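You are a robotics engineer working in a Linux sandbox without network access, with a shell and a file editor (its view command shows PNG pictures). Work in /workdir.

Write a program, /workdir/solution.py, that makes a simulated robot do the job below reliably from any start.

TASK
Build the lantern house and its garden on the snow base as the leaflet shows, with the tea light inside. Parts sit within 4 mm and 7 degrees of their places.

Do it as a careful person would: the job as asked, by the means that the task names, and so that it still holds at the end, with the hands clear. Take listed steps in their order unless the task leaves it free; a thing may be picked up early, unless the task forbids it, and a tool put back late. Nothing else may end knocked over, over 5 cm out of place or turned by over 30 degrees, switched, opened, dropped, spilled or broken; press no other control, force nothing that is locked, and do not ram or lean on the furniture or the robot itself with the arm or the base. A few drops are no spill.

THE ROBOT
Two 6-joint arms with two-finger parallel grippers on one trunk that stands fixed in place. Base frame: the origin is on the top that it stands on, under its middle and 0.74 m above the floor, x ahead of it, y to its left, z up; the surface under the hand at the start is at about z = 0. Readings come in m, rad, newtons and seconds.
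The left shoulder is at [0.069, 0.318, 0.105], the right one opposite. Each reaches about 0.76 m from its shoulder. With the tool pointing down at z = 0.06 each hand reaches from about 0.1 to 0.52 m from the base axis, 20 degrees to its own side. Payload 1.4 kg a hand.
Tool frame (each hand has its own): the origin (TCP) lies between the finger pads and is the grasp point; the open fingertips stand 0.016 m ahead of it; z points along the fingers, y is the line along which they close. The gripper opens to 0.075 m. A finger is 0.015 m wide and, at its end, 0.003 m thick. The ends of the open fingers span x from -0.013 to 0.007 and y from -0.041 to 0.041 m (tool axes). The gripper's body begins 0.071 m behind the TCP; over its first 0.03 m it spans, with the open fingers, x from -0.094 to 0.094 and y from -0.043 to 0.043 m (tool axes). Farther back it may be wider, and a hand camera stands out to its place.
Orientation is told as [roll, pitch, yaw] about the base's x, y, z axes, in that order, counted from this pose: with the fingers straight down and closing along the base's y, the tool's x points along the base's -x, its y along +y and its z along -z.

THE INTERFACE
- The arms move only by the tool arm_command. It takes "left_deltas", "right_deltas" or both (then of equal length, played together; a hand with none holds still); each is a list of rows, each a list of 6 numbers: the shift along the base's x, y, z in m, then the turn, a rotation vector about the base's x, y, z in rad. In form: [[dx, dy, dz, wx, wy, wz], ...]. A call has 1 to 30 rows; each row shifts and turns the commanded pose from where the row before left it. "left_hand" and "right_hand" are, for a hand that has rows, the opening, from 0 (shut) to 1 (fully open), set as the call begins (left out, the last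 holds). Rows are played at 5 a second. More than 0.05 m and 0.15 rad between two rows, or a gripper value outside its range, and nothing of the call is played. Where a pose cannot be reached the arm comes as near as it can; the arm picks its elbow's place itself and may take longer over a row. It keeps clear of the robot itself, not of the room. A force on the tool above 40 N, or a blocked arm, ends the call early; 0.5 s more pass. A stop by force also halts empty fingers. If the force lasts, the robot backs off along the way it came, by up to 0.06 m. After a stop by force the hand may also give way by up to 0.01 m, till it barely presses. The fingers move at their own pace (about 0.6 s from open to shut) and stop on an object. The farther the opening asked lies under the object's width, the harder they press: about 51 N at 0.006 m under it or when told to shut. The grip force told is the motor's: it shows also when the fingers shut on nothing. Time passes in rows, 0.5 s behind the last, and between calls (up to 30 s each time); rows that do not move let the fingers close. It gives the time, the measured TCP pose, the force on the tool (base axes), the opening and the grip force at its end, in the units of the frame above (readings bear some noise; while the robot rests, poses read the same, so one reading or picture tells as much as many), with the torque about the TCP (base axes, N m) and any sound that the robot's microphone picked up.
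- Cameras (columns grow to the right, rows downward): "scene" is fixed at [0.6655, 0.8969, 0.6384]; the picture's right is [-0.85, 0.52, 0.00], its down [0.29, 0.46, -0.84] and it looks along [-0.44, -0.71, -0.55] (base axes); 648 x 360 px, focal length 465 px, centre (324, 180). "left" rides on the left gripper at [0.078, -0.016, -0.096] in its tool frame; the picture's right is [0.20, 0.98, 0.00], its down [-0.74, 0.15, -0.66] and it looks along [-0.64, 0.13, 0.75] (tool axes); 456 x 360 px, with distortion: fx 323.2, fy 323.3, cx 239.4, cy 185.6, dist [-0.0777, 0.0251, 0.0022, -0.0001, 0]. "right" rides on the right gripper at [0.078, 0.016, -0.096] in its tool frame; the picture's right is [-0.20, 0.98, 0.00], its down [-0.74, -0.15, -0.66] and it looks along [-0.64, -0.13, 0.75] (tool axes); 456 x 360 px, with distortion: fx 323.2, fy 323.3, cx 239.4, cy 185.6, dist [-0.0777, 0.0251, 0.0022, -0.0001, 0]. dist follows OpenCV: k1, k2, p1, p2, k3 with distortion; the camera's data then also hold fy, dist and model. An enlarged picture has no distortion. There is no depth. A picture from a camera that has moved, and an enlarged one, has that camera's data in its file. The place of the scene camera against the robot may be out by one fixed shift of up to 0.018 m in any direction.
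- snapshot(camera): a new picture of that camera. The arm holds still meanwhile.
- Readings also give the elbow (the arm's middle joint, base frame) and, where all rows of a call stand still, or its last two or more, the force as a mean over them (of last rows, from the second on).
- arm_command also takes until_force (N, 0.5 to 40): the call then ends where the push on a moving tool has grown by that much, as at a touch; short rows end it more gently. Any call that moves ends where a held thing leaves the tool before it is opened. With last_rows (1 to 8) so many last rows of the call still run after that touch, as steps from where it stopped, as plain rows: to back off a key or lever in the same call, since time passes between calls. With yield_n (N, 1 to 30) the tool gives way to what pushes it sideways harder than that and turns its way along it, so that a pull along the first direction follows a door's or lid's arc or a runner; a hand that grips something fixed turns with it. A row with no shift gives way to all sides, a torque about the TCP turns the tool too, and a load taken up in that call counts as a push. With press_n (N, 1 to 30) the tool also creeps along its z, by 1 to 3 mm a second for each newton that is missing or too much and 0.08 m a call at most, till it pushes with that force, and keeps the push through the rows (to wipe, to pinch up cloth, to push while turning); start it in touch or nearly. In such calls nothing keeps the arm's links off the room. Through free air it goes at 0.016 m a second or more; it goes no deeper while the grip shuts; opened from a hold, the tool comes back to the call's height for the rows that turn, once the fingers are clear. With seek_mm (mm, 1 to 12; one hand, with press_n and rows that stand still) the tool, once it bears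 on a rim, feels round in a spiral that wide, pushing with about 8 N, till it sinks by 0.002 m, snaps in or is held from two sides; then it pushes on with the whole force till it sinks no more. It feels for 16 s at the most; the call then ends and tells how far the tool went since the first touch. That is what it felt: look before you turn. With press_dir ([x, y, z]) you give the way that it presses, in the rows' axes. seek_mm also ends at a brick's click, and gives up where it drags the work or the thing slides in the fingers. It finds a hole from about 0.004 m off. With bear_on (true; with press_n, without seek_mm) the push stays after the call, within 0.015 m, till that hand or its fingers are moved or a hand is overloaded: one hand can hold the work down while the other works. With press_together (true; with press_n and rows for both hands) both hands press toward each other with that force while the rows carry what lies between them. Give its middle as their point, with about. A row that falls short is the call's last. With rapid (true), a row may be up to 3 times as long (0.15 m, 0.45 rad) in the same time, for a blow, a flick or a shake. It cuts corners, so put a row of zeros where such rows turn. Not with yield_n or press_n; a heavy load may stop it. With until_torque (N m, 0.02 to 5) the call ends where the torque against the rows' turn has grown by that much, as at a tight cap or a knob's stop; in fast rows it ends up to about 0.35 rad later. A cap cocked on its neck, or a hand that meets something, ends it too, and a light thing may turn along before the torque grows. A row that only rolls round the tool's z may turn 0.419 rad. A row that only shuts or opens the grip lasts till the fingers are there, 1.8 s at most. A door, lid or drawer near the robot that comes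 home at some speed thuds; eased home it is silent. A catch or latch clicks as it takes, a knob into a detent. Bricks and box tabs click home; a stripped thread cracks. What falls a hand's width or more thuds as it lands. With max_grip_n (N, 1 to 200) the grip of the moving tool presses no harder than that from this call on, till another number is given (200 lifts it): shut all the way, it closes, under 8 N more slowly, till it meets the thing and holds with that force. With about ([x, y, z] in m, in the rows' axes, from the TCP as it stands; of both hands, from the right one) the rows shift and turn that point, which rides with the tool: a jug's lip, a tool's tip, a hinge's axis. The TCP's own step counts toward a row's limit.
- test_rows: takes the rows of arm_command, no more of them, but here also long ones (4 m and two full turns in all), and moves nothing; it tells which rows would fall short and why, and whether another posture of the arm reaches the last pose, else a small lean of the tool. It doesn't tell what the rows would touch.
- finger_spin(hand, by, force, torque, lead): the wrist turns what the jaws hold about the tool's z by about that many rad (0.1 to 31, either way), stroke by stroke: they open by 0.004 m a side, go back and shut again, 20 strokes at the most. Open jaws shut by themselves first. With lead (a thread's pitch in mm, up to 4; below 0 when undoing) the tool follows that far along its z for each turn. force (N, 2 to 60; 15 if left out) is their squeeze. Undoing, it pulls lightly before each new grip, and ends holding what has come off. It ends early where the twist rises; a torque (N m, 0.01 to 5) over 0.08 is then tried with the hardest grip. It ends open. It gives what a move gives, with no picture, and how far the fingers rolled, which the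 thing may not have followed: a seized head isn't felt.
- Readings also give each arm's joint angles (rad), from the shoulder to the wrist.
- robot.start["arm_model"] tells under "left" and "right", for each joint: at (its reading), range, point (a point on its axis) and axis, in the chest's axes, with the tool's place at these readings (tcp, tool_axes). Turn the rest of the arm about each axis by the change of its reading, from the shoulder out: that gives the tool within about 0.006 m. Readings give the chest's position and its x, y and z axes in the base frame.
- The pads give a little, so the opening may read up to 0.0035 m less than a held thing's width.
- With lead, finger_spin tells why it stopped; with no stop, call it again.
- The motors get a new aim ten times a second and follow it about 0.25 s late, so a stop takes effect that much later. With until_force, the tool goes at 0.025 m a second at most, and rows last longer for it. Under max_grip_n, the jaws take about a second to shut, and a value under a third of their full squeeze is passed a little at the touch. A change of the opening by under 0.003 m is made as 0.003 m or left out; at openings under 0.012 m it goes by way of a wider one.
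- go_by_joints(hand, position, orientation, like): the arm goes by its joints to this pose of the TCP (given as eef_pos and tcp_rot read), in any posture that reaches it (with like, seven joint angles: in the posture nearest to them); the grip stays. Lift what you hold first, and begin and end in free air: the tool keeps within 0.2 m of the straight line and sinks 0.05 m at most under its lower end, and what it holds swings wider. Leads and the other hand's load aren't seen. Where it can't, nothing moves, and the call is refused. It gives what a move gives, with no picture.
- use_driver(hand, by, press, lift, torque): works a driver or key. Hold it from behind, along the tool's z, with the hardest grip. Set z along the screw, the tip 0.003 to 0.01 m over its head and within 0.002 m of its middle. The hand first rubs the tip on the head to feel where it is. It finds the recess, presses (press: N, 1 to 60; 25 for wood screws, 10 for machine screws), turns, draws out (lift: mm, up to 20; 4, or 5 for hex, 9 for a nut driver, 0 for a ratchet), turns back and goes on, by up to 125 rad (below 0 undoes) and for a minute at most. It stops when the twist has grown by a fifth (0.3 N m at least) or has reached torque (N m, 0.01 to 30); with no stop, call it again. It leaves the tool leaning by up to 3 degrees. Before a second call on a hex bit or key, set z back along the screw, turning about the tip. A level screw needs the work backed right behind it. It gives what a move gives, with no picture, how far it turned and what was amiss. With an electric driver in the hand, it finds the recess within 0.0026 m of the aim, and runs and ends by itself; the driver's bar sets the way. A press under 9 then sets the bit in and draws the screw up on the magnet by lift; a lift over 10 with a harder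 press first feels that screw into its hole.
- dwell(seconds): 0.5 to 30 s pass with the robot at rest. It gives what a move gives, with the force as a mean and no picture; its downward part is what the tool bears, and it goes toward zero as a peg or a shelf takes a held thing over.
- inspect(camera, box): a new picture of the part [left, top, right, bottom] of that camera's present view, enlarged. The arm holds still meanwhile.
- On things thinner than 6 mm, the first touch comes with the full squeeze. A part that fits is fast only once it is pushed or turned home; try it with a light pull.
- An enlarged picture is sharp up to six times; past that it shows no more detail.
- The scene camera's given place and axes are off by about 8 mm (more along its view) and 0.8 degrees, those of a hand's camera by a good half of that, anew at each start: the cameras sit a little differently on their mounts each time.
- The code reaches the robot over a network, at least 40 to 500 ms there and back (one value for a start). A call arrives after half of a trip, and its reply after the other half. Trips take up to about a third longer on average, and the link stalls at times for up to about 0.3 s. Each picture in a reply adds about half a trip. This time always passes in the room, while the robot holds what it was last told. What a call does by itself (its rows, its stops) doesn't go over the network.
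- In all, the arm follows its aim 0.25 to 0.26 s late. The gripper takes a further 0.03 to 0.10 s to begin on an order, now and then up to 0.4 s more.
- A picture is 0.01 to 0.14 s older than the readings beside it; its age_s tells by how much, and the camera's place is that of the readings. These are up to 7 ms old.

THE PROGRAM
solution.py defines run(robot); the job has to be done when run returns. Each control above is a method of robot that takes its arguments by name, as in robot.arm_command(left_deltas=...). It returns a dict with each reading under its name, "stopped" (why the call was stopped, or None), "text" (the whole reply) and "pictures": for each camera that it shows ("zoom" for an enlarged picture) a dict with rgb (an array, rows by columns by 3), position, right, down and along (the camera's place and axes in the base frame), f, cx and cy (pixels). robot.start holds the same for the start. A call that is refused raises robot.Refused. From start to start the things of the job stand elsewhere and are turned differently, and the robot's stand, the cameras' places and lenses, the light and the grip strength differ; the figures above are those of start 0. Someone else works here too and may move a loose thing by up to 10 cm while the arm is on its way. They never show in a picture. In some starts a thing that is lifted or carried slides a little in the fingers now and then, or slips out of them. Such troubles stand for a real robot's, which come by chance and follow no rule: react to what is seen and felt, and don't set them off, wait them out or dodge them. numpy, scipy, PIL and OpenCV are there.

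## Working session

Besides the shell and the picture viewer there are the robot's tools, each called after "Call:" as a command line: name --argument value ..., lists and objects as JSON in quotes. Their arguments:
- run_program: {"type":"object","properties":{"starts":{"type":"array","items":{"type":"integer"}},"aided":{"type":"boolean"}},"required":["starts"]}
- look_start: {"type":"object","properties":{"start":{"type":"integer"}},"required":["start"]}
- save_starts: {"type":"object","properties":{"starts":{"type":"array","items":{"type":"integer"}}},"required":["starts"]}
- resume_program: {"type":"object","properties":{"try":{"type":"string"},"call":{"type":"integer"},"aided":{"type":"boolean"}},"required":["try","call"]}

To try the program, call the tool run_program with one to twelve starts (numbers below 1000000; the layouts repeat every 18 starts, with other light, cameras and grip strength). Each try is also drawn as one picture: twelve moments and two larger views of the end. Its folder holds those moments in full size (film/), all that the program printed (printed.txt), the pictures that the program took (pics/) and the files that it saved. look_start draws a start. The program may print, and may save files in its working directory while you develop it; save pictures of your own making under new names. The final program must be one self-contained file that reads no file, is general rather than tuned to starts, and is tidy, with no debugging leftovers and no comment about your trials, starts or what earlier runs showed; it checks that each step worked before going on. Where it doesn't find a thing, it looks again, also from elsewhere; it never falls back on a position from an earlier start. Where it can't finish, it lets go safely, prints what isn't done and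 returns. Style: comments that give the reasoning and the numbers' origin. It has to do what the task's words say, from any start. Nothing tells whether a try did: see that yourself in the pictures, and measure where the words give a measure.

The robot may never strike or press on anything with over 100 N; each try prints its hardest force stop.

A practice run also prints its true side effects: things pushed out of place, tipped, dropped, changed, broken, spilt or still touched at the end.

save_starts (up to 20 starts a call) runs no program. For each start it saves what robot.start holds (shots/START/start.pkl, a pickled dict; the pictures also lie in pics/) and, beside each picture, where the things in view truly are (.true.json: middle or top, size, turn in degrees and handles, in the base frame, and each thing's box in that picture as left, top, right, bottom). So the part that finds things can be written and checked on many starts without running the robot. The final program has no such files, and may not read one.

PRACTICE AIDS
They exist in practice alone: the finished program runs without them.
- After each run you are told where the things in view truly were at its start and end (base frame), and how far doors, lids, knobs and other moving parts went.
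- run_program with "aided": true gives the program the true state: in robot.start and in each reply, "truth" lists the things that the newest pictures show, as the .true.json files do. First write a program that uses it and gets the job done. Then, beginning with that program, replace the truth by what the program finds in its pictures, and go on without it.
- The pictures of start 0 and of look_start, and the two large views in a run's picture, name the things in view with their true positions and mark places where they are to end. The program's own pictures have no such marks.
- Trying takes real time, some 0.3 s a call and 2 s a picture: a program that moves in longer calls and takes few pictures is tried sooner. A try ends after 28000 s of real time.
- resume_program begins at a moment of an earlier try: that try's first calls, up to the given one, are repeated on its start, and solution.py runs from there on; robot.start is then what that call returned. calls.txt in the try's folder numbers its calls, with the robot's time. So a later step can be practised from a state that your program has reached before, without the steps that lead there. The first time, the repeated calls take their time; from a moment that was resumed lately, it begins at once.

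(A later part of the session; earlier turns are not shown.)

```bash
cd /workdir; cat src/j_job.py
```

```text
# ---------------------------------------------------------------- seating a part

# A chamfer of 1.2 mm leads a tab or peg in, and the hand lands to about 0.7 mm. A picture tells a seat's place as well
# as that across the line of sight, but worse along it, so the other arm watches from the side. Then the part is dabbed
# onto its seat, each time where the mouth is now likeliest to be, till it sinks.
LEAD_IN, TOUCH = 1.2 * MM, 0.6 * MM
DAB_HEIGHT, DAB_DEPTH = 4 * MM, 5.5 * MM                 # the arm gives 2 mm a newton, so a dab that misses presses with 2 N


def blur(shot, fit, frame, doubt):
    """The covariance, about the frame, of a fitted pose, or the given doubt where there is no fit.

    An outline that is a little off changes the size, and so the distance that the thing seems to have."""
    if not fit:
        return np.diag((doubt * UNITS) ** 2)
    line = place_of(shot.pose) - place_of(frame)
    share = EDGE_BIAS / min(0.06, norm(np.ptp(fit.outlines[0].points, axis=0)) / 2)
    bias = block_diag(spread_about(line, share * norm(line), EDGE_BIAS), spread_about(line, share / 2, share * 2))
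    return spread_in(frame, fit.spread, fit.frame) + bias


class Seating:
    """Brings an arm's load onto its target. Places are those of the load's foot, counted from the middle of the seat's mouth."""

    def __init__(self, job, arm, guise):
        self.job, self.arm, self.thing, self.seat, self.guise = job, arm, arm.load, arm.load.target, guise
        self.bottom = -self.seat.depth * EZ
        self.watcher, self.side_on_host = None, None     # the other arm, and its camera's pose against the seat's board
        self.spread = None                               # the covariance of the foot's place
        self.nudge = np.zeros(3)                         # makes up for what the dabs have been landing off

    def tool(self, foot):
        return self.seat.pose @ pose(p=foot - self.bottom) @ self.guise @ inv(self.thing.on_host)

    def foot(self, tool=None):
        """The foot's place now, or with the tool at another pose."""
        return place_of(inv(self.seat.pose) @ (self.thing.pose if tool is None else tool @ self.thing.on_host)) + self.bottom

    def post_watcher(self):
        """Send the other arm where it sees much of the part and of the seat."""
        job, thing, host, other = self.job, self.thing, self.seat.host, self.job.other(self.arm)
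        poised = self.tool(DAB_HEIGHT * EZ)
        rim = apply(host.pose, host.body.edges[:, 0])
        rim = rim[np.argsort(norm(rim - place_of(self.seat.pose)))[:120:4]]
        screens = job.bodies([thing, host]) + self.arm.as_obstacles(0, self.arm.reach(poised)[0])
        points, worth = np.vstack([rim, apply(poised @ thing.on_host, thing.body.dots)]), np.r_[[0.05] * len(rim), [0.06] * len(thing.body.dots)]
        if job.watch(other, points, worth, poised, self.arm.mount, screens):
            self.watcher = other

    def sight_seat(self, shot, side):
        """Move the seat to where the own camera sees it, and the watcher's camera to match. Gives both fits."""
        job, host, mouth = self.job, self.seat.host, pose(p=place_of(self.seat.pose))
        own = job.track(host.root, shot, FLAT, mouth, rider=host)
        if self.side_on_host is not None:
            side.pose = host.root.pose @ self.side_on_host
        other = side and job.anchor(host.root, side, OTHER_ARM if self.side_on_host is None else STILL, mouth, 0.5, rider=host)
        if not (own or other) and False in (own, other):
            job.give_up(host.root)
        if other:
            self.side_on_host = inv(host.root.pose) @ side.pose
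        return (job.track(host, shot, SEATED), side and job.anchor(host, side, SEATED)) if host.host else (own, other)

    def sight(self, doubts=HELD):
        """See where the part is against its seat, and how well that is known. Tells whether any camera saw it.

        The own camera sees a plate edge on, so it seeks a large slide only where the watcher does not show it."""
        job, thing, host = self.job, self.thing, self.seat.host
        frame, tool = pose(p=place_of(thing.pose)), self.arm.pose if thing.host is self.arm else None
        shot = job.look(self.arm)
        side = self.watcher and job.look(self.watcher, apply(thing.pose, thing.body.middle[None] / 2)[0], 0.05 + 0.6 * thing.body.radius)
        own_seat, side_seat = self.sight_seat(shot, side) if host else (None, None)
        other = side_seat and job.fit(thing, side, SIDELONG[:len(doubts)], least=0.5)
        slid = [moved(thing.pose, step_in(tool, thing.pose, other.pose) * SLIDING, tool)] if other and tool is not None else []
        own = job.track(thing, shot, doubts[:1] if other and thing.name in SLOTS else doubts, tool, hints=slid)
        part_spread, seat_spread = blur(shot, own, frame, SIDELONG[0]), blur(shot, own_seat, frame, FLAT[0])
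        spread = part_spread + seat_spread
        if other:                                            # a Kalman step, shared out between the part and its seat
            weight = np.linalg.inv(spread + blur(side, side_seat, frame, None) + blur(side, other, frame, None))
            apart = step_in(frame, thing.pose, other.pose)
            T = moved(thing.pose, part_spread @ weight @ apart, frame)
            host.root.pose = moved(host.root.pose, -seat_spread @ weight @ apart * [1, 1, 1, 0, 0, 1], frame)
            thing.pose = T
            print("   fused", (spread @ weight @ apart / UNITS).round(1), ((apart - spread @ weight @ apart) / UNITS).round(1), round(np.sqrt(apart @ weight @ apart), 1))
            spread = (spread - spread @ weight @ spread) * max(1, apart @ weight @ apart / 6)
        self.spread = self.seat.pose[:3, :3].T @ spread[:3, :3] @ self.seat.pose[:3, :3]
        job.robot.compare(self)
        return bool(own or other)

    def may_be_home(self, slack):
        """Whether the last look lets the foot be within about `slack` of the seat's bottom."""
        miss = self.foot() - self.bottom
        return miss @ np.linalg.solve(4 * self.spread + slack ** 2 * np.eye(3), miss) < 1

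    def approach(self):
        """Go over the seat, and again if the pictures from there show it elsewhere."""
        self.job.park(self.job.other(self.arm))
        if self.seat.host:
            self.seat.host.root.level()
        for attempt in range(3):
            above = raised(self.arm, self.tool(self.bottom), self.seat.aside)
            if attempt and (norm(step_between(above, self.arm.pose).reshape(2, 3)) < [8 * MM, 8 * DEG]).all():
                break
            if attempt:
                self.guise = self.job.best_guise(self.arm, self.seat)
                if self.guise is None:
                    raise Trouble(f"the {self.thing.name} has slid in the fingers")
                above = raised(self.arm, self.tool(self.bottom), self.seat.aside)
            self.job.travel(self.arm, self.arm.reach(above)[0], rest=2)
            if self.seat.host and not attempt:
                self.post_watcher()
            self.sight()

    def poise(self, place, doubts=HELD):
        """Hold the part just over this place and look. If it has slid far in the fingers, the way has to be planned anew."""
        tool = self.tool(place + DAB_HEIGHT * EZ + self.seat.own_aside / 4)
        self.arm.follow([tool], 0.004)
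        self.arm.settle(tool, place_of(self.thing.on_host), 1.2 * MM)
        self.sight(doubts)
        step = step_between(tool, self.tool(place + DAB_HEIGHT * EZ))
        if norm(step[:3]) > 0.015 or norm(step[3:]) > 12 * DEG:
            raise Trouble(f"the {self.thing.name} has slid in the fingers")

    def lower(self, place, heights, angles, firm=0):
        """Rock the part through these heights over the place. It is expected to bear from the height `firm` down."""
        pivot, presses = place_of(self.thing.on_host), np.clip(firm - heights, 0, DAB_DEPTH)[:, None]
        sideways = self.arm.downward(pivot) @ self.seat.pose[:3, :3] * LEVEL
        self.arm.follow(rocking(self.tool(place + heights[:, None] * EZ + presses * sideways), pivot, angles), 0.004)

    def dab(self, aim, depth):
        """Touch down at the aim. The next dab makes up for half of this one's error, but does not fight an obstacle."""
        self.lower(aim + self.nudge, np.r_[[DAB_HEIGHT] * 4, np.linspace(DAB_HEIGHT, -depth, 7), [-depth] * 5],
                   [14, 11, 8, 4, 0, 0, 0, 0, 12, 14, 14, 12, 9, 5, 0, 0])
        self.nudge = np.clip(self.nudge + (aim - self.foot()) * LEVEL / 2, -1.5 * MM, 1.5 * MM)
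        print("   dab", (aim / MM).round(1), (self.foot() / MM).round(1), self.arm.force)
        return self.foot()

    def lay(self):
        """Nothing guides a part that is only laid down, and the roof could slide along its ridge: it has to land right."""
        aim = np.zeros(3)
        for _ in range(6):
            self.poise(aim)
            landed = self.dab(aim, 0.7 * DAB_DEPTH)
            if self.seat.host is None:                       # any place on the table will do
                return True
            if landed[2] < aim[2] - 0.5 * DAB_DEPTH:
                aim[2] = landed[2]
            elif self.sight() and norm(self.foot() * [1, 0.5, 0.3]) < 1.5 * MM:
                return True

    def likeliest_mouth(self, misses):
        """Where to dab next, given the tool poses that were asked for and reached by the dabs that did not sink.

        The height at which they were stopped tells where along a line of sight the mouth is."""
        mouths = RANDOM.standard_t(3, (3000, 3)) @ np.linalg.cholesky(self.spread + TOUCH ** 2 * np.eye(3)).T
        odds = np.ones(len(mouths))
        if misses:
            feet = self.foot(np.array(misses))
            near = np.exp(-(norm(mouths[:, None, None, :2] - feet[..., :2]) / LEAD_IN) ** 4)
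            odds = (1 - near * [0.4, 0.8]).prod((1, 2)) / (1 + ((mouths[:, 2] - np.percentile(feet[:, 1, 2], 70)) / TOUCH) ** 2) ** 1.5
        gains = np.exp(-(cdist(mouths[:600, :2], mouths[:, :2]) / LEAD_IN) ** 2) @ odds
        return np.r_[mouths[gains.argmax(), :2], np.average(mouths[:, 2], weights=odds)]

    def press_on(self, aim, place):
        """Press deeper at this place for as long as the part gives way. Tells whether it has sunk into something."""
        depth, before = self.seat.depth, aim[2]
        for pressed in np.arange(2 * DAB_DEPTH, depth + DAB_DEPTH + 2 * MM, DAB_DEPTH):
            if self.foot()[2] > before - LEAD_IN:
                break
            before = self.foot()[2]
            heights = -np.minimum(pressed - np.r_[3.6, 1.8, [0] * 6] * MM, depth + 4 * MM)
            self.lower(np.r_[place[:2], aim[2]], heights, [10, 12, 14, 12, 9, 5, 0, 0], -depth)
            print("     on", (self.foot() / MM).round(1), self.arm.force)
        return self.foot()[2] < aim[2] - 0.6 * depth

    def insert(self):
        """Dab till the part sinks, and see that it has sunk into its seat. A host that stands on the base itself, the roof or
        the snowman, may move with each dab: it is looked at each time, and dragged back."""
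        host = self.seat.host
        wobbly, aim, misses = host.host is not None, np.zeros(3), []
        for count in range(20):
            if wobbly or count % 3 == 0:
                self.poise(aim, DABBED if count and self.thing.name not in SLOTS else HELD)
            if not count:
                first_place = place_of(host.on_host @ self.seat.on_host)
            aim = self.likeliest_mouth(misses)
            landed = self.dab(aim, DAB_DEPTH)
            misses.append([self.tool(aim), self.arm.pose])
            sunk = self.press_on(aim, aim if wobbly else landed)
            if sunk:
                self.sight(HELD[:1]) or self.sight()
                sunk = self.may_be_home(3.5 * MM)
                print("   home", sunk, ((self.foot() - self.bottom) / MM).round(1), self.arm.force)
            on_base = host.on_host @ self.seat.on_host
            drift = (place_of(on_base) - first_place) @ on_base[:3, :3] * LEVEL
            if wobbly and norm(drift) > 1.5 * MM:
                print("     back", (drift / MM).round(1))
                self.lower(self.foot() - drift, np.full(6, -3 * MM), [10, 12, 9, 5, 0, 0])
            if sunk:
                return True
            if self.foot()[2] < aim[2] - 2 * LEAD_IN:
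                self.arm.follow([self.tool(np.r_[self.foot()[:2], aim[2] + DAB_HEIGHT])], 0.003)

    def sits(self):
        """Whether the part, once let go, is on its seat, with a margin against the 4 mm and 7 degrees allowed."""
        seen, miss = self.sight(SEATED), self.thing.miss(self.seat)
        print("   sits", seen, self.may_be_home(2.7 * MM), (miss / UNITS).round(1))
        if not (seen and self.may_be_home(2.7 * MM)) or norm(miss[3:5]) > 4.5 * DEG:
            return False
        if self.thing.has_face and self.seat is self.thing.home:
            self.job.sight_face(self.thing)
            if abs(self.thing.miss(self.seat)[5]) > 4 * DEG:
                return False
        self.thing.on_host = self.seat.on_host @ (np.eye(4) if self.seat is self.thing.home else self.guise)
        return True


# ---------------------------------------------------------------- building

FRONT = -EY


class Job(Scene):
    def __init__(self, robot):
        super().__init__(robot)
        self.parts = [thing for thing in self.things.values() if thing.grips]
        self.undone = list(self.parts)

    def spare_seats(self, thing):
        """Free seats that fit the thing, then free places on the table. There it is not stood on a tab or peg.

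        The table's edges are not known, but it surely reaches from one thing on it to another."""
        others = [t for t in self.things.values() if t.placed and t is not thing]
        places = np.array([place_of(t.pose) for t in others if t.grips])
        seats = [seat for seat in thing.spares if norm(places - place_of(seat.pose)).min() > 0.015]
        feet = [arm_foot(hand) for hand in HANDS]
        fixed = [(MAST, np.eye(4), 0.03), (STAND, self.leaflet.pose, 0.03)] + [(FOOT, foot_pose(hand), 0.03) for hand in HANDS]
        for rest in thing.rests[bool(thing.spares):]:
            ends, (share, yaw, luck) = RANDOM.choice([place_of(t.pose) for t in others] + feet, (2, 1000)), RANDOM.random((3, 1000))
            x, y, _ = (ends[0] + share[:, None] * (ends[1] - ends[0])).T
            poses = standing(x, y, 0, 2 * np.pi * yaw) @ pose(p=-apply(rest, thing.body.middle[None])[0] * LEVEL) @ rest
            room = clearance(apply(poses, thing.body.dots), np.zeros(len(thing.body.dots)), fixed + self.bodies([thing]), 0.07)
            prices = 0.05 * cdist(place_of(poses), feet).max(1) + 0.02 * luck - room
            seats += [Seat(None, poses[k]) for k in np.argsort(prices) if room[k] > 0.02][:24]
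        return seats

    def holds_on(self, thing):
        return {arm: Holds(arm, thing, self.obstacles(arm, [thing], alone=True)) for arm in self.arms}

    def ways_home(self, thing, holds, taking):
        """Given what it costs the arms to take each hold: rows of the prices in all, the arm, and the seat that it goes to.

        Where it is dear to go straight home, the thing may be left on a spare seat, from which either arm can take it anew."""
        ways = [(prices + holds[arm].leaving(thing.home), arm, thing.home) for arm, prices in taking.items()]
        if min(prices.min() for prices, _, _ in ways) > 2 * RELAY:
            for seat in (seat for seat in self.spare_seats(thing) if tilt_of(seat.pose) < 1):
                onward = RELAY + min((each.leaving(seat) + each.leaving(thing.home)).min() for each in holds.values())
                ways += [(prices + holds[arm].leaving(seat) + onward, arm, seat) for arm, prices in taking.items()]
        return ways

    def plan(self, thing, arms):
        """The cheapest arm and hold (tool pose in the thing, width) with which to take the thing. Sets its target.

        A hand that picks up a fallen thing would meet the table in standing it up, so the thing is to change hands."""
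        holds = self.holds_on(thing)
        taking = {arm: holds[arm].taking() for arm in arms}
        ways = self.ways_home(thing, holds, taking) if tilt_of(thing.pose) < 1 else []
        for arm in [] if ways else arms:
            onward = np.min([way[0] for way in self.ways_home(thing, holds, {self.other(arm): 0})], 0)
            ways.append((holds[arm].passing(taking[arm], holds[self.other(arm)], onward), arm, None))
        prices, arm, thing.target = min(ways, key=lambda way: way[0].min())
        for k in cheapest(prices, 1):
            print("  plan", arm.hand, round(prices[k], 1), k[0] // len(LEANS), round(LEANS[k[0] % len(LEANS)] / DEG), "RELAY" * (thing.target is not thing.home))
            return arm, holds[arm].tools[k], holds[arm].widths[k[0]]
        raise Trouble(f"there is no hold on the {thing.name}")

    def plan_passing(self, giver):
        """The other arm's hold on the giver's load, its width, the seat that it goes to, and the giver's joint angles."""
        thing, taker, holds = giver.load, self.other(giver), self.holds_on(giver.load)
        ways = self.ways_home(thing, holds, {taker: 0})
        prices = holds[taker].beside(np.min([way[0] for way in ways], 0), giver, inv(thing.on_host), giver.load_width)
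        for k in cheapest(prices, 12):
            q = meeting(holds[giver], holds[taker], holds[taker].tools[k])
            if q is not None:
                print("  plan", taker.hand, round(prices[k], 1), k[0] // len(LEANS), round(LEANS[k[0] % len(LEANS)] / DEG), "PASS", min(ways, key=lambda way: way[0][k])[2] is thing.home)
                return holds[taker].tools[k], holds[taker].widths[k[0]], min(ways, key=lambda way: way[0][k])[2], q
        raise Trouble(f"the {thing.name} cannot be handed over as it is held")

    def sight(self, thing, shot):
        """Make sure of a thing that is to be taken, and of the board that it stands in."""
        if not shot:
            raise Trouble(f"there is no view of the {thing.name}")
        if thing.host and self.track(thing.root, shot, FLAT) is False:
            self.give_up(thing.root)
        if not self.track(thing, shot, LOOSE):
            self.give_up(thing)

    def sight_again(self, thing, shot):
        """From where the fingers come in, a plate is seen edge on; the board that it stands in places it better."""
        if not (thing.host and self.track(thing.root, shot, FLAT, rider=thing) or self.track(thing, shot, JUST_SEEN, least=0.25)):
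            self.give_up(thing)

    def sight_face(self, thing):
        """Find which way the snowman looks, from his likeliest front. A turn that hides his face scores nothing, and
        one that expects it where it is not scores less."""
        turns, scores = turn(2, np.arange(360) * DEG), np.zeros(360)
        for _ in range(4):
            shot = self.look_at(thing, thing.pose, side=FRONT)
            self.sight(thing, shot)
            points = apply(thing.pose @ turns, FACE).reshape(-1, 3)
            plain = [(Body(*thing.body.solids[:-1]), thing.pose, 0), *self.bodies([thing])]
            shown = shot.shows(shot.pixels(points)) & ~hidden(place_of(shot.pose), points, plain)
            like = likeness(sample(shot.tones, shot.pixels(points)).reshape(360, -1, 3), FACE_PAINTS)
            scores += ((like - 0.25) * shown.reshape(360, -1)).sum(1)
            best = sum(np.roll(scores, k) for k in range(-3, 4)).argmax()
            thing.pose, scores = thing.pose @ turns[best], np.roll(scores, -best)
            print("   face", best, round(yaw_of(thing.pose) / DEG), scores[0].round(1))
            if scores[0] > 2:
                break

    def take(self, thing):
        if thing.has_face and not thing.at_home:
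            self.sight_face(thing)
        arm, hold, width = self.plan(thing, self.arms)
        self.sight(thing, self.look_at(thing, thing.pose, arm, arm.reach(backed(arm, thing.pose @ hold))[0]))
        self.park(self.other(arm))
        for _ in range(3):
            arm, hold, width = self.plan(thing, [arm])
            arm.set_gap(width + SPARE, 1)
            planned = thing.pose @ hold
            self.travel(arm, arm.reach(backed(arm, planned))[0], rest=2)
            self.sight_again(thing, self.look(arm))
            if norm(place_of(thing.pose @ hold) - place_of(planned)) < 5 * MM:
                return self.lift(arm, self.grasp(arm, thing, hold, width))
        raise Trouble(f"the {thing.name} does not stay put")

    def grasp(self, arm, thing, hold, width):
        """Come in along the fingers and shut them. Gives the tool's pose."""
        tool = thing.pose @ hold
        try:
            arm.follow([backed(arm, tool, share) for share in (1, 0.8, 0.6, 0.45, 0.3, 0.2, 0.1, 0.05)], 0.004)
            if arm.settle(tool, FINGERTIP, 1.3 * MM) > 3 * MM:
                raise Trouble(f"the fingers do not get around the {thing.name}")
            off = step_between(np.eye(4), inv(tool) @ arm.pose)
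            arm.set_gap(0, 6, max_grip_n=thing.squeeze)
            print("  grip", (off * np.repeat([1 / MM, 1 / DEG], 3)).round(1), "gap", round(arm.gap / MM, 1), width / MM)
            if not arm.holds(width):
                raise Trouble(f"the fingers missed the {thing.name}")
        except Trouble:
            self.let_go(arm, width)
            raise
        thing.host, thing.on_host = arm, inv(hold @ stepped(np.eye(4), off * SLIDING))
        arm.load, arm.load_width = thing, width
        return tool

    def hand_over(self, giver):
        """Pass the load to the other hand. The arms do not quite agree on places, so the taker looks from two sides first."""
        thing, taker = giver.load, self.other(giver)
        self.park(taker)
        self.track(thing, self.look(giver), HELD, giver.pose)
        hold, width, target, q = self.plan_passing(giver)
        self.travel(giver, q, rest=2)
        self.track(thing, self.look(giver), HELD, giver.pose)
        held, dots = thing.on_host, apply(thing.pose, thing.body.dots)
        try:
            taker.set_gap(width + SPARE, 1)
            self.watch(taker, dots, np.full(len(dots), 0.1), thing.pose @ hold, taker.mount, giver.as_obstacles(0))
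            self.track(thing, self.look(taker, dots.mean(0), 0.05 + thing.body.radius), OFFERED)
            self.travel(taker, taker.reach(backed(taker, thing.pose @ hold))[0], rest=2)
            if not self.track(thing, self.look(taker), (LOOSE[0], OFFERED[1]), least=0.3):
                raise Trouble(f"the {thing.name} is not where it is held out")
            self.grasp(taker, thing, hold, width)
        except Trouble:
            thing.on_host = held
            raise
        thing.target = target
        self.let_go(giver, giver.load_width)

    def lift(self, arm, tool):
        clear = shift(z=LIFT) @ tool
        arm.follow([clear, *line(clear, raised(arm, tool), 0.008, 0.04)], 0.004)

    def let_go(self, arm, width):
        """Stop pushing, open the fingers where they are, and draw them back."""
        tool = arm.pose
        arm.follow([tool] * 2, 0.004)
        arm.set_gap(width + SPARE, 3)
        arm.load = None
        arm.follow([backed(arm, tool, share) for share in (0.1, 0.2, 0.3, 0.45, 0.6, 0.8, 1, 1)])

    def best_guise(self, arm, seat):
        """The turn in which the arm's load is best left on the seat, or None if the arm cannot leave it there."""
        thing = arm.load
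        lenient = [(body, T, margin - 3 * MM) for body, T, margin in self.obstacles(arm, alone=True)]
        prices = station_prices(arm, thing, seat.pose, (seat.pose @ thing.guises @ inv(thing.on_host))[None],
                                np.array([arm.load_width]), turning_prices(thing, seat), lenient, seat.aside)[0]
        return thing.guises[prices.argmin()] if np.isfinite(prices.min()) else None

    def set_down(self, arm, seats):
        """Leave the arm's load on the first of these seats that it can reach as it is held. Tells whether it sits there."""
        thing = arm.load
        for thing.target in seats:
            guise = self.best_guise(arm, thing.target)
            if guise is not None:
                break
        else:
            raise Trouble(f"the {thing.name} cannot be set down as it is held")
        seating = Seating(self, arm, guise)
        seating.approach()
        mark(self, "over " + thing.name)
        try:
            if not (seating.insert() if thing.target.depth else seating.lay()):
                raise Trouble(f"the {thing.name} does not go into its place")
        except Trouble:
            self.lift(arm, arm.pose)
            raise
        self.let_go(arm, arm.load_width)
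        thing.put(thing.target.host, thing.target.pose @ seating.guise)
        return seating.sits()

    def install(self, thing):
        """Bring the thing home, whatever befalls it on the way. If it will not go in as it is held, it is set down elsewhere."""
        failures = 0
        for arm in self.arms:
            arm.refused.clear()
        for _ in range(10):
            try:
                del self.shots[:-1]                          # older pictures no longer show the table as it is
                self.take_stock()
                if thing.host not in self.arms:
                    self.take(thing)
                if thing.target is None and failures < 3:
                    self.hand_over(thing.host)
                spares, target = self.spare_seats(thing), [thing.target] * bool(thing.target)
                sits = self.set_down(thing.host, target + spares if failures < 2 else spares + target)
                if sits and thing.target is thing.home:
                    return
                failures = 0
            except Trouble as trouble:
                print(f"{trouble}; trying again")
                failures = (failures + (not self.missing())) * (thing.host in self.arms)
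                self.check_loads()
        raise Trouble(f"the {thing.name} does not get into its place")

    def check_loads(self):
        for arm in self.arms:
            if arm.load and not arm.holds(arm.load_width):
                arm.load.lose()
                arm.load = None

    def seems_placed(self, thing, shot):
        """Whether a picture, anchored on the base, shows the part within its tolerance; None if it shows too little."""
        fit = self.fit(thing, shot, SEATED)
        if not fit:
            return fit
        miss = step_in(thing.pose @ pose(p=thing.body.middle), thing.pose, fit.pose)
        print("   check", thing.name, (miss / UNITS).round(1))
        return bool(norm(miss[:3]) < 3.5 * MM and norm(miss[3:5]) < 6 * DEG)

    def strays(self):
        """The parts that later steps have put out of place. All are seen from two sides, and doubtful ones twice from near by."""
        def anchored_look(thing, side):
            shot = self.look_at(thing, thing.pose, side=side)
            return shot and self.anchor(self.base, shot, OTHER_ARM, pose(p=place_of(thing.pose))) and shot

        overviews = [anchored_look(self.base, side) for side in (FRONT + EX, FRONT - EX)]
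        strays = []
        for thing in self.parts[1:]:                         # the tea light is shut in
            if False in [self.seems_placed(thing, shot) for shot in overviews if shot]:
                shots = [anchored_look(thing, side) for side in (EX, -EX)]
                verdicts = [self.seems_placed(thing, shot) for shot in shots if shot]
                strays += [thing] * (False in verdicts and True not in verdicts)
        return strays

    def build(self):
        if not self.base.found:
            self.survey()
        for _ in range(3):
            while self.undone:
                mark(self, self.undone[0].name)
                self.install(self.undone[0])
                self.robot.judge(self, self.undone[0])
                self.undone.pop(0)
            mark(self, "end")
            strays = self.strays()
            self.undone = [thing for thing in self.parts if thing in strays or thing.host in strays]
            if not self.undone:
                return
            if self.parts.index(self.undone[0]) <= self.parts.index(self.things["roof"]):
                break                                        # these cannot be taken out without pulling the house down
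        raise Trouble("parts have come out of place")

    def retire(self):
        """Set down what a hand still holds, and draw both arms back."""
        self.check_loads()
        for arm in self.arms:
            for step in (lambda: arm.load and self.set_down(arm, self.spare_seats(arm.load)), lambda: self.park(arm)):
                try:
                    step()
                except Trouble as trouble:
                    print(trouble)


def run(robot):
    job = Job(robot)
    try:
        job.build()
        print("The lantern house and its garden are built.")
    except (Trouble, robot.Refused) as trouble:
        print(f"Stopped, as {trouble}. Not done: {', '.join(thing.name for thing in job.undone)}.")
    job.retire()
```

```bash
cd /workdir; cat src/a_geom.py src/b_kin.py src/c_solid.py
```

```text
import copy
import re

import cv2
import numpy as np
from scipy.linalg import block_diag
from scipy.optimize import least_squares
from scipy.sparse.csgraph import dijkstra
from scipy.spatial.distance import cdist
from scipy.spatial.transform import Rotation

MM = 0.001
DEG = np.pi / 180
EX, EY, EZ = np.eye(3)
LEVEL = np.array([1, 1, 0])
RANDOM = np.random.default_rng(0)


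# ---------------------------------------------------------------- geometry

def rot(vector):
    return Rotation.from_rotvec(np.reshape(vector, (-1, 3))).as_matrix().reshape(np.shape(vector) + (3,))


def rotvec(matrix):
    return Rotation.from_matrix(matrix.reshape(-1, 3, 3)).as_rotvec().reshape(matrix.shape[:-1])


def pose(R=None, p=None):
    """4 x 4 pose(s) from rotation(s) and place(s)."""
    R = np.eye(3) if R is None else np.asarray(R, float)
    p = np.zeros(3) if p is None else np.asarray(p, float)
    T = np.zeros(np.broadcast_shapes(R.shape[:-2], p.shape[:-1]) + (4, 4))
    T[..., :3, :3], T[..., :3, 3], T[..., 3, 3] = R, p, 1
    return T


def turn(axis, angle):
    """Pose(s) turned about coordinate axis 0, 1 or 2."""
    c, s = np.cos(angle), np.sin(angle)
    T = np.zeros(np.shape(angle) + (4, 4))
    i, j = (axis + 1) % 3, (axis + 2) % 3
    T[..., axis, axis] = T[..., 3, 3] = 1
    T[..., i, i], T[..., i, j], T[..., j, i], T[..., j, j] = c, -s, s, c
    return T


def shift(x=0.0, y=0.0, z=0.0):
    return pose(p=np.stack(np.broadcast_arrays(x, y, z), -1))


def standing(x, y, z=0.0, yaw=0.0):
    return shift(x, y, z) @ turn(2, yaw)


def inv(T):
    Rt = np.swapaxes(T[..., :3, :3], -1, -2)
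    return pose(Rt, -(Rt @ T[..., :3, 3:])[..., 0])


def apply(T, points):
    """Points (n x 3) carried by one pose, or by each of a stack of poses."""
    return points @ np.swapaxes(T[..., :3, :3], -1, -2) + T[..., None, :3, 3]


def place_of(T):
    return T[..., :3, 3]


def yaw_of(T):
    return np.arctan2(T[..., 1, 0], T[..., 0, 0])


def tilt_of(T):
    return np.arccos(np.clip(T[..., 2, 2], -1, 1))


def dot(a, b):
    return np.einsum("...i,...i", a, b)


def norm(v):
    return np.sqrt(dot(v, v))


def unit(v):
    return v / np.maximum(norm(v), 1e-12)[..., None]


def wrap(angle):
    return (angle + np.pi) % (2 * np.pi) - np.pi


def step_between(A, B):
    """Shift and turn (base axes) that lead from pose A to pose B: a row of arm_command."""
    return np.concatenate([place_of(B) - place_of(A), rotvec(B[..., :3, :3] @ np.swapaxes(A[..., :3, :3], -1, -2))], -1)


def stepped(T, step):
    step = np.asarray(step, float)
    return pose(rot(step[..., 3:]) @ T[..., :3, :3], place_of(T) + step[..., :3])


def moved(T, step, frame):
    """The pose after a step along and about the axes of another frame."""
    return frame @ stepped(np.eye(4), step) @ inv(frame) @ T


def step_in(frame, A, B):
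    """The step along and about the frame's axes that moves pose A to B."""
    return step_between(np.eye(4), inv(frame) @ B @ inv(A) @ frame)


def spread_in(frame, spread, own_frame):
    """A covariance of steps along and about the axes of its own frame, told in another."""
    T = inv(frame) @ own_frame
    R = T[:3, :3]
    change = np.block([[R, np.cross(place_of(T), R.T).T], [0 * R, R]])
    return change @ spread @ change.T


def spread_about(axis, along, across):
    """A covariance with one standard deviation along the axis and another across it."""
    return across ** 2 * np.eye(3) + (along ** 2 - across ** 2) * np.outer(unit(axis), unit(axis))


def line(A, B, length, angle):
    """Poses from just after A up to B, at most `length` and `angle` apart."""
    step = step_between(A, B)
    n = int(max(1, np.ceil(max(norm(step[:3]) / length, norm(step[3:]) / angle) - 1e-6)))
    return stepped(A, np.arange(1, n + 1)[:, None] / n * step)


def combinations(*axes):
    """Every combination of the given values, one flat array for each axis."""
    return [a.ravel() for a in np.meshgrid(*axes, indexing="ij")]


# ---------------------------------------------------------------- the arms
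# Link lengths and joint ranges are those of robot.start["arm_model"], brought to the upright posture.

HANDS = ("left", "right")
SIDE = {"left": 1, "right": -1}
UPPER_ARM, FOREARM, WRIST_DROP = 0.264, (0.245, 0.06), 0.074
SHOULDER_OFFSET = 0.02
WRIST_TO_TCP = np.array([-0.044, 0.0, -0.1663])
JOINT_LOW = np.array([-2.583, -1.536, 0.035, -1.536, 0.035, -2.059])
JOINT_HIGH = np.array([3.019, 2.059, 3.054, 1.536, 3.107, 2.059])
FINGERS_DOWN = pose(np.diag([-1.0, 1.0, -1.0]))
FULL_GAP = 0.075


def arm_foot(hand):
    return np.array([0.06, 0.3 * SIDE[hand], 0.105])


def link_frames(hand, q):
    """Frames of upper arm, forearm, wrist link and tool for joint angles q (... x 6)."""
    s = -SIDE[hand]                                      # the left arm counts three joints the other way
    upper = pose(p=arm_foot(hand)) @ turn(2, s * q[..., 0]) @ shift(x=SHOULDER_OFFSET) @ turn(1, q[..., 1])
    fore = upper @ shift(z=UPPER_ARM) @ turn(1, q[..., 2] - np.pi / 2)
    wrist = fore @ shift(FOREARM[0], 0, FOREARM[1]) @ turn(1, q[..., 3] - np.pi / 2) @ shift(z=-WRIST_DROP)
    tool = (wrist @ turn(0, -s * (q[..., 4] - np.pi / 2)) @ turn(2, -s * q[..., 5])
            @ pose(p=WRIST_TO_TCP) @ FINGERS_DOWN)
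    return upper, fore, wrist, tool


def forward(hand, q):
    return link_frames(hand, q)[-1]


def inverse(hand, T):
    """Joint angles for tool pose(s) T, and how far (rad) they stay from the ends of their ranges."""
    s = -SIDE[hand]
    R = (T @ FINGERS_DOWN)[..., :3, :3]
    w = place_of(T) - R @ WRIST_TO_TCP - arm_foot(hand)
    swing = np.arctan2(w[..., 1], w[..., 0])
    M = turn(2, -swing)[..., :3, :3] @ R
    pitch = np.arctan2(M[..., 0, 2], M[..., 2, 2])
    side = -np.arcsin(np.clip(M[..., 1, 2], -1, 1))
    roll = np.arctan2(M[..., 1, 0], M[..., 1, 1])
    x = np.hypot(w[..., 0], w[..., 1]) - SHOULDER_OFFSET + WRIST_DROP * np.sin(pitch)
    z = w[..., 2] + WRIST_DROP * np.cos(pitch)
    fore = np.hypot(*FOREARM)
    cos_bend = (x * x + z * z - UPPER_ARM ** 2 - fore ** 2) / (2 * UPPER_ARM * fore)
    bend = np.arccos(np.clip(cos_bend, -1, 1))
    q2 = np.arctan2(x, z) - np.arctan2(fore * np.sin(bend), UPPER_ARM + fore * np.cos(bend))
    q3 = bend + np.arctan2(FOREARM[1], FOREARM[0])
    q = np.stack([s * swing, q2, q3, wrap(pitch - q2 - q3 + np.pi), np.pi / 2 - s * side, -s * roll], -1)
    return q, np.where(np.abs(cos_bend) < 1, joint_room(q), -1.0)


def hand_reach(q):
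    """How far out from the shoulder the elbow lies, and from the elbow the wrist's last joint."""
    pitch = q[..., 1] + q[..., 2]
    fore = FOREARM[0] * np.sin(pitch) - FOREARM[1] * np.cos(pitch) + WRIST_DROP * np.sin(pitch + q[..., 3])
    return UPPER_ARM * np.sin(q[..., 1]), fore


def joint_room(q):
    """Distance (rad) from the joints' ends. Singular postures count as ends: a nearly straight elbow, a wrist bent
    far aside and a wrist over the foot."""
    room = np.minimum(q - JOINT_LOW, JOINT_HIGH - q).min(-1)
    return np.min([room, q[..., 2] - 0.5, 1.1 - np.abs(q[..., 4] - np.pi / 2), 10 * (sum(hand_reach(q)) - 0.02)], 0)


# ---------------------------------------------------------------- paints
# Brightness when lit, red against green and blue against green (logarithms, for a picture scaled to white), then how
# far brightness and colour stray. Measured on the things in pictures from both hands, under different lights.

WHITE = (0.05, -0.01, 0.01, 0.2, 0.05)
RED = (-0.9, 0.87, 0.05, 0.3, 0.14)
DARK_GREEN = (-1.0, -0.45, -0.23, 0.3, 0.1)
LIGHT_GREEN = (-0.75, -0.34, -0.48, 0.3, 0.09)
ORANGE = (-0.7, 0.52, -0.42, 0.35, 0.11)
GOLD = (-0.5, 0.27, -0.9, 0.35, 0.2)
AMBER = (-0.45, 0.24, -0.55, 0.3, 0.12)
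BLUE = (-0.75, -0.42, 0.52, 0.35, 0.2)
SLATE = (-1.05, -0.07, 0.09, 0.3, 0.05)
BLACK = (-1.25, -0.01, 0.02, 0.3, 0.07)
WOOD = (-0.7, 0.28, -0.31, 0.3, 0.07)
BEECH = (-0.55, 0.25, -0.28, 0.3, 0.05)
BIRCH = (-0.25, 0.13, -0.23, 0.25, 0.06)
OAK = (-0.5, 0.16, -0.22, 0.25, 0.05)


# ---------------------------------------------------------------- solids
# A solid gives distances (for clearance and for what hides what), points on its skin (for colours and for carried
# things) and edges (for fitting it into a picture). An edge is a row of five vectors and a colour: its place, its
# direction, the normals of its two faces, and the way out of the solid.

def along(corners, spacing, closed=True):
    """Points spread along a polygon, and the direction of its side at each."""
    points, directions = [], []
    for a, b in zip(corners, np.roll(corners, -1, 0) if closed else corners[1:]):
        n = max(1, int(round(norm(b - a) / spacing)))
        points.append(a + ((np.arange(n) + 0.5) / n)[:, None] * (b - a))
        directions.append(np.tile(unit(b - a), (n, 1)))
    return np.vstack(points), np.vstack(directions)


def edge_rows(point, direction, face_a, face_b, out=None):
    out = face_a + face_b if out is None else out
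    return np.stack(np.broadcast_arrays(point, direction, face_a, face_b, out), -2).reshape(-1, 5, 3)


def carried(T, rows):
    """Rows of one place and some directions, seen from the frame that T leads to."""
    rows = rows @ T[:3, :3].T
    rows[:, 0] += place_of(T)
    return rows


def swept(vectors, angles):
    """Vectors turned about z by each of the angles."""
    return apply(turn(2, angles), vectors)


class Solid:
    """An outline (mm, in x and z, anticlockwise) extruded along y or, with no thickness, turned about z."""
    CELL, BORDER = 0.4 * MM, 0.02

    def __init__(self, outline, thickness=None, paint=WHITE, at=None):
        flat = np.array(outline, float) * MM
        self.corners = np.insert(flat, 1, 0, 1)
        self.half = None if thickness is None else thickness * MM / 2
        self.paint, self.at = paint, np.eye(4) if at is None else at
        self.size = np.ptp(flat, axis=0).max()
        if not self.half:
            flat = np.vstack([flat, flat[::-1] * [-1, 1]])
        self.low, self.high = flat.min(0) - self.BORDER, flat.max(0) + self.BORDER
        self.cell = max(self.CELL, self.size / 400)
        mask = np.zeros(np.ceil((self.high - self.low) / self.cell).astype(int)[::-1] + 1, np.uint8)
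        cv2.fillPoly(mask, [np.round((flat - self.low) / self.cell * 16).astype(np.int32)], 1, shift=4)
        outside, inside = (cv2.distanceTransform(m, cv2.DIST_L2, cv2.DIST_MASK_PRECISE) for m in (1 - mask, mask))
        self.table = np.where(mask, 1 - inside, outside) * self.cell

    def distance(self, points):
        """Signed distance from the solid."""
        points = (points - place_of(self.at)) @ self.at[:3, :3]
        u = points[..., 0] if self.half else np.hypot(points[..., 0], points[..., 1])
        v = points[..., 2]
        uc, vc = np.clip(u, self.low[0], self.high[0]), np.clip(v, self.low[1], self.high[1])
        d = self.table[((vc - self.low[1]) / self.cell + 0.5).astype(int), ((uc - self.low[0]) / self.cell + 0.5).astype(int)]
        d = d + 0.85 * np.hypot(u - uc, v - vc)
        if not self.half:
            return d
        e = np.abs(points[..., 1]) - self.half
        return np.minimum(np.maximum(d, e), 0) + np.hypot(np.maximum(d, 0), np.maximum(e, 0))

    def skin(self, spacing):
        """Rows of a point on the surface and the normal there, about evenly spread."""
        rim, direction = along(self.corners, spacing, closed=bool(self.half))
        rows = np.stack([rim, np.cross(EY, direction)], 1)
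        if self.half:
            x, z = combinations(*(np.arange(a + spacing / 2, b, spacing) for a, b in zip(rim.min(0)[::2], rim.max(0)[::2])))
            grid = np.stack([x, 0 * x, z], -1)
            grid = grid[self.distance(apply(self.at, grid)) < 0]
            layers = along(np.outer([-1, 1], self.half * EY), spacing, closed=False)[0]
            rows = [rows + [y, 0 * y] for y in layers]
            rows += [np.stack([grid + s * self.half * EY, 0 * grid + s * EY], 1) for s in (-1, 1)]
        else:
            rows = [swept(row, np.linspace(0, 2 * np.pi, int(2 * np.pi * row[0, 0] / spacing) + 1, endpoint=False) + k)
                    for k, row in enumerate(rows)]
        return carried(self.at, np.vstack(rows))

    def edges(self, coarseness=1):
        spacing = max(2 * MM, self.size / 45) * coarseness
        point, direction = along(self.corners, spacing, closed=bool(self.half))
        normal = np.cross(EY, direction)
        ahead = unit(np.roll(self.corners, -1, 0) - self.corners)
        behind = np.roll(ahead, 1, 0)
        convex = np.cross(ahead, behind)[:, 1] > 1e-6
        if not self.half:
            convex &= self.corners[:, 0] > 0
        corner, before, after = self.corners[convex], np.cross(EY, behind[convex]), np.cross(EY, ahead[convex])
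        if self.half:
            rows = [edge_rows(point + s * self.half * EY, direction, s * EY, normal) for s in (-1, 1)]
            rows += [edge_rows(corner + y, EY, before, after)
                     for y in along(np.outer([-1, 1], self.half * EY), spacing, closed=False)[0]]
        else:
            half_facet = np.pi / max(12, int(min(48, 2 * np.pi * self.corners[:, 0].max() / (1.5 * MM)) / coarseness))
            a = np.arange(half_facet, 2 * np.pi, 2 * half_facet)
            rows = [edge_rows(swept(point, a), swept(direction, a), swept(normal, a - half_facet), swept(normal, a + half_facet)),
                    edge_rows(swept(corner, a), swept(EY[None], a), swept(before, a), swept(after, a))]
        return carried(self.at, np.vstack(rows))


class Mark:
    """A line (mm) drawn on a flat face; seen from the side of `facing`, the paint lies to its left."""

    def __init__(self, corners, facing, paint, closed=True):
        self.corners, self.facing, self.paint, self.closed = np.array(corners, float) * MM, facing, paint, closed
        self.at = np.eye(4)

    def edges(self):
        point, direction = along(self.corners, 2.5 * MM, self.closed)
        return carried(self.at, edge_rows(point, direction, self.facing, np.zeros(3), np.cross(direction, self.facing)))


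class Body:
    """The shape of a thing: solids, and marks on them, in one frame. Its sketch is a coarse set of its main edges."""

    def __init__(self, *pieces):
        self.pieces = pieces
        self.solids = [p for p in pieces if isinstance(p, Solid)]
        self.skin, self.skin_paint = painted(self.solids, [s.skin(max(4 * MM, s.size / 18)) for s in self.solids])
        self.dots, self.top = self.skin[::len(self.skin) // 40 + 1, 0], self.skin[self.skin[:, 1, 2] > 0.5, 0]
        self.edges, self.edge_paint = painted(pieces, [p.edges() for p in pieces])
        plain = [s for s in self.solids if s.size > 5 * MM]
        self.sketch, self.sketch_paint = painted(plain, [s.edges(coarseness=4) for s in plain])
        self.lumps, self.paints = [s.edges(coarseness=4)[:, 0] for s in plain], {s.paint for s in plain}
        self.middle = (self.edges[:, 0].min(0) + self.edges[:, 0].max(0)) / 2
        self.radius = norm(self.edges[:, 0] - self.middle).max()

    def distance(self, points):
        return np.min([np.ones(points.shape[:-1])] + [s.distance(points) for s in self.solids], 0)

    def pieces_at(self, T):
        pieces = [copy.copy(p) for p in self.pieces]
        for piece in pieces:
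            piece.at = T @ piece.at
        return pieces


def painted(pieces, rows):
    """The rows of all the pieces in one array, and the paint of each row."""
    paints = np.repeat([p.paint for p in pieces], [len(r) for r in rows], 0)
    return np.vstack(rows or [np.zeros((0, 2, 3))]), paints.astype(np.float32)


class Balls:
    """A cluster of balls that can stand in for a body as an obstacle."""

    def __init__(self, centres, radii):
        self.centres, self.radii, self.middle = centres, radii, centres.mean(0)
        self.radius = (norm(centres - self.middle) + radii).max()

    def distance(self, points):
        return (cdist(points.reshape(-1, 3), self.centres) - self.radii).min(1).reshape(points.shape[:-1])


def rectangle(x0, x1, z0, z1):
    return [(x0, z0), (x1, z0), (x1, z1), (x0, z1)]


def arc(radius, x, z, first, last, count):
    return [(x + radius * np.cos(a), z + radius * np.sin(a)) for a in np.linspace(first, last, count) * DEG]


def mirrored(right_half):
    return right_half + [(-x, z) for x, z in right_half[::-1] if x > 0]


def block(length, width, height, paint=WHITE):
    return Solid(rectangle(-length / 2, length / 2, 0, height), width, paint)


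def turned(profile, paint=WHITE, at=None):
    return Solid([(0, profile[0][1])] + profile + [(0, profile[-1][1])], None, paint, at)


def rod(radius, z0, z1, paint=WHITE, at=None):
    return turned([(radius, z0), (radius, z1)], paint, at)


def clearances(centres, radii, obstacles, enough=0.04):
    """Least gap between each set of balls (k x n x 3) and each obstacle (body, pose, extra margin), up to `enough`."""
    gaps = np.full((len(centres), len(obstacles)), float(enough))
    flat = centres.reshape(-1, 3)
    all_radii = np.tile(radii, len(centres))
    squares = (flat ** 2).sum(-1)
    for k, (body, T, margin) in enumerate(obstacles):
        middle = apply(T, body.middle[None])[0]
        near = np.nonzero(squares - 2 * flat @ middle + middle @ middle < (body.radius + margin + enough + all_radii) ** 2)[0]
        if len(near):
            np.minimum.at(gaps[:, k], near // len(radii), body.distance(apply(inv(T), flat[near])) - all_radii[near] - margin)
    return gaps


def clearance(*args):
    return clearances(*args).min(1)


def hidden(eye, points, obstacles):
    """Which of the points one of the obstacles hides from the eye, or each from its own."""
    length = norm(eye - points)
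    ray = (eye - points) / length[:, None]
    result = np.zeros(len(points), bool)
    for body, T, _ in obstacles:
        to_middle = apply(T, body.middle[None])[0] - points
        nearest = (to_middle * ray).sum(1)
        half_chord = np.sqrt(np.maximum(body.radius ** 2 - (to_middle ** 2).sum(1) + nearest ** 2, 0))
        first, last = np.maximum(nearest - half_chord, 0), np.minimum(nearest + half_chord, length)
        k = np.nonzero((last > first) & ~result)[0]
        steps = first[k, None] + (last - first)[k, None] * np.linspace(0, 1, 40) ** 1.4
        samples = points[k, None] + steps[..., None] * ray[k, None]
        result[k] = (body.distance(apply(inv(T), samples)) <= 0).any(1)
    return result
```

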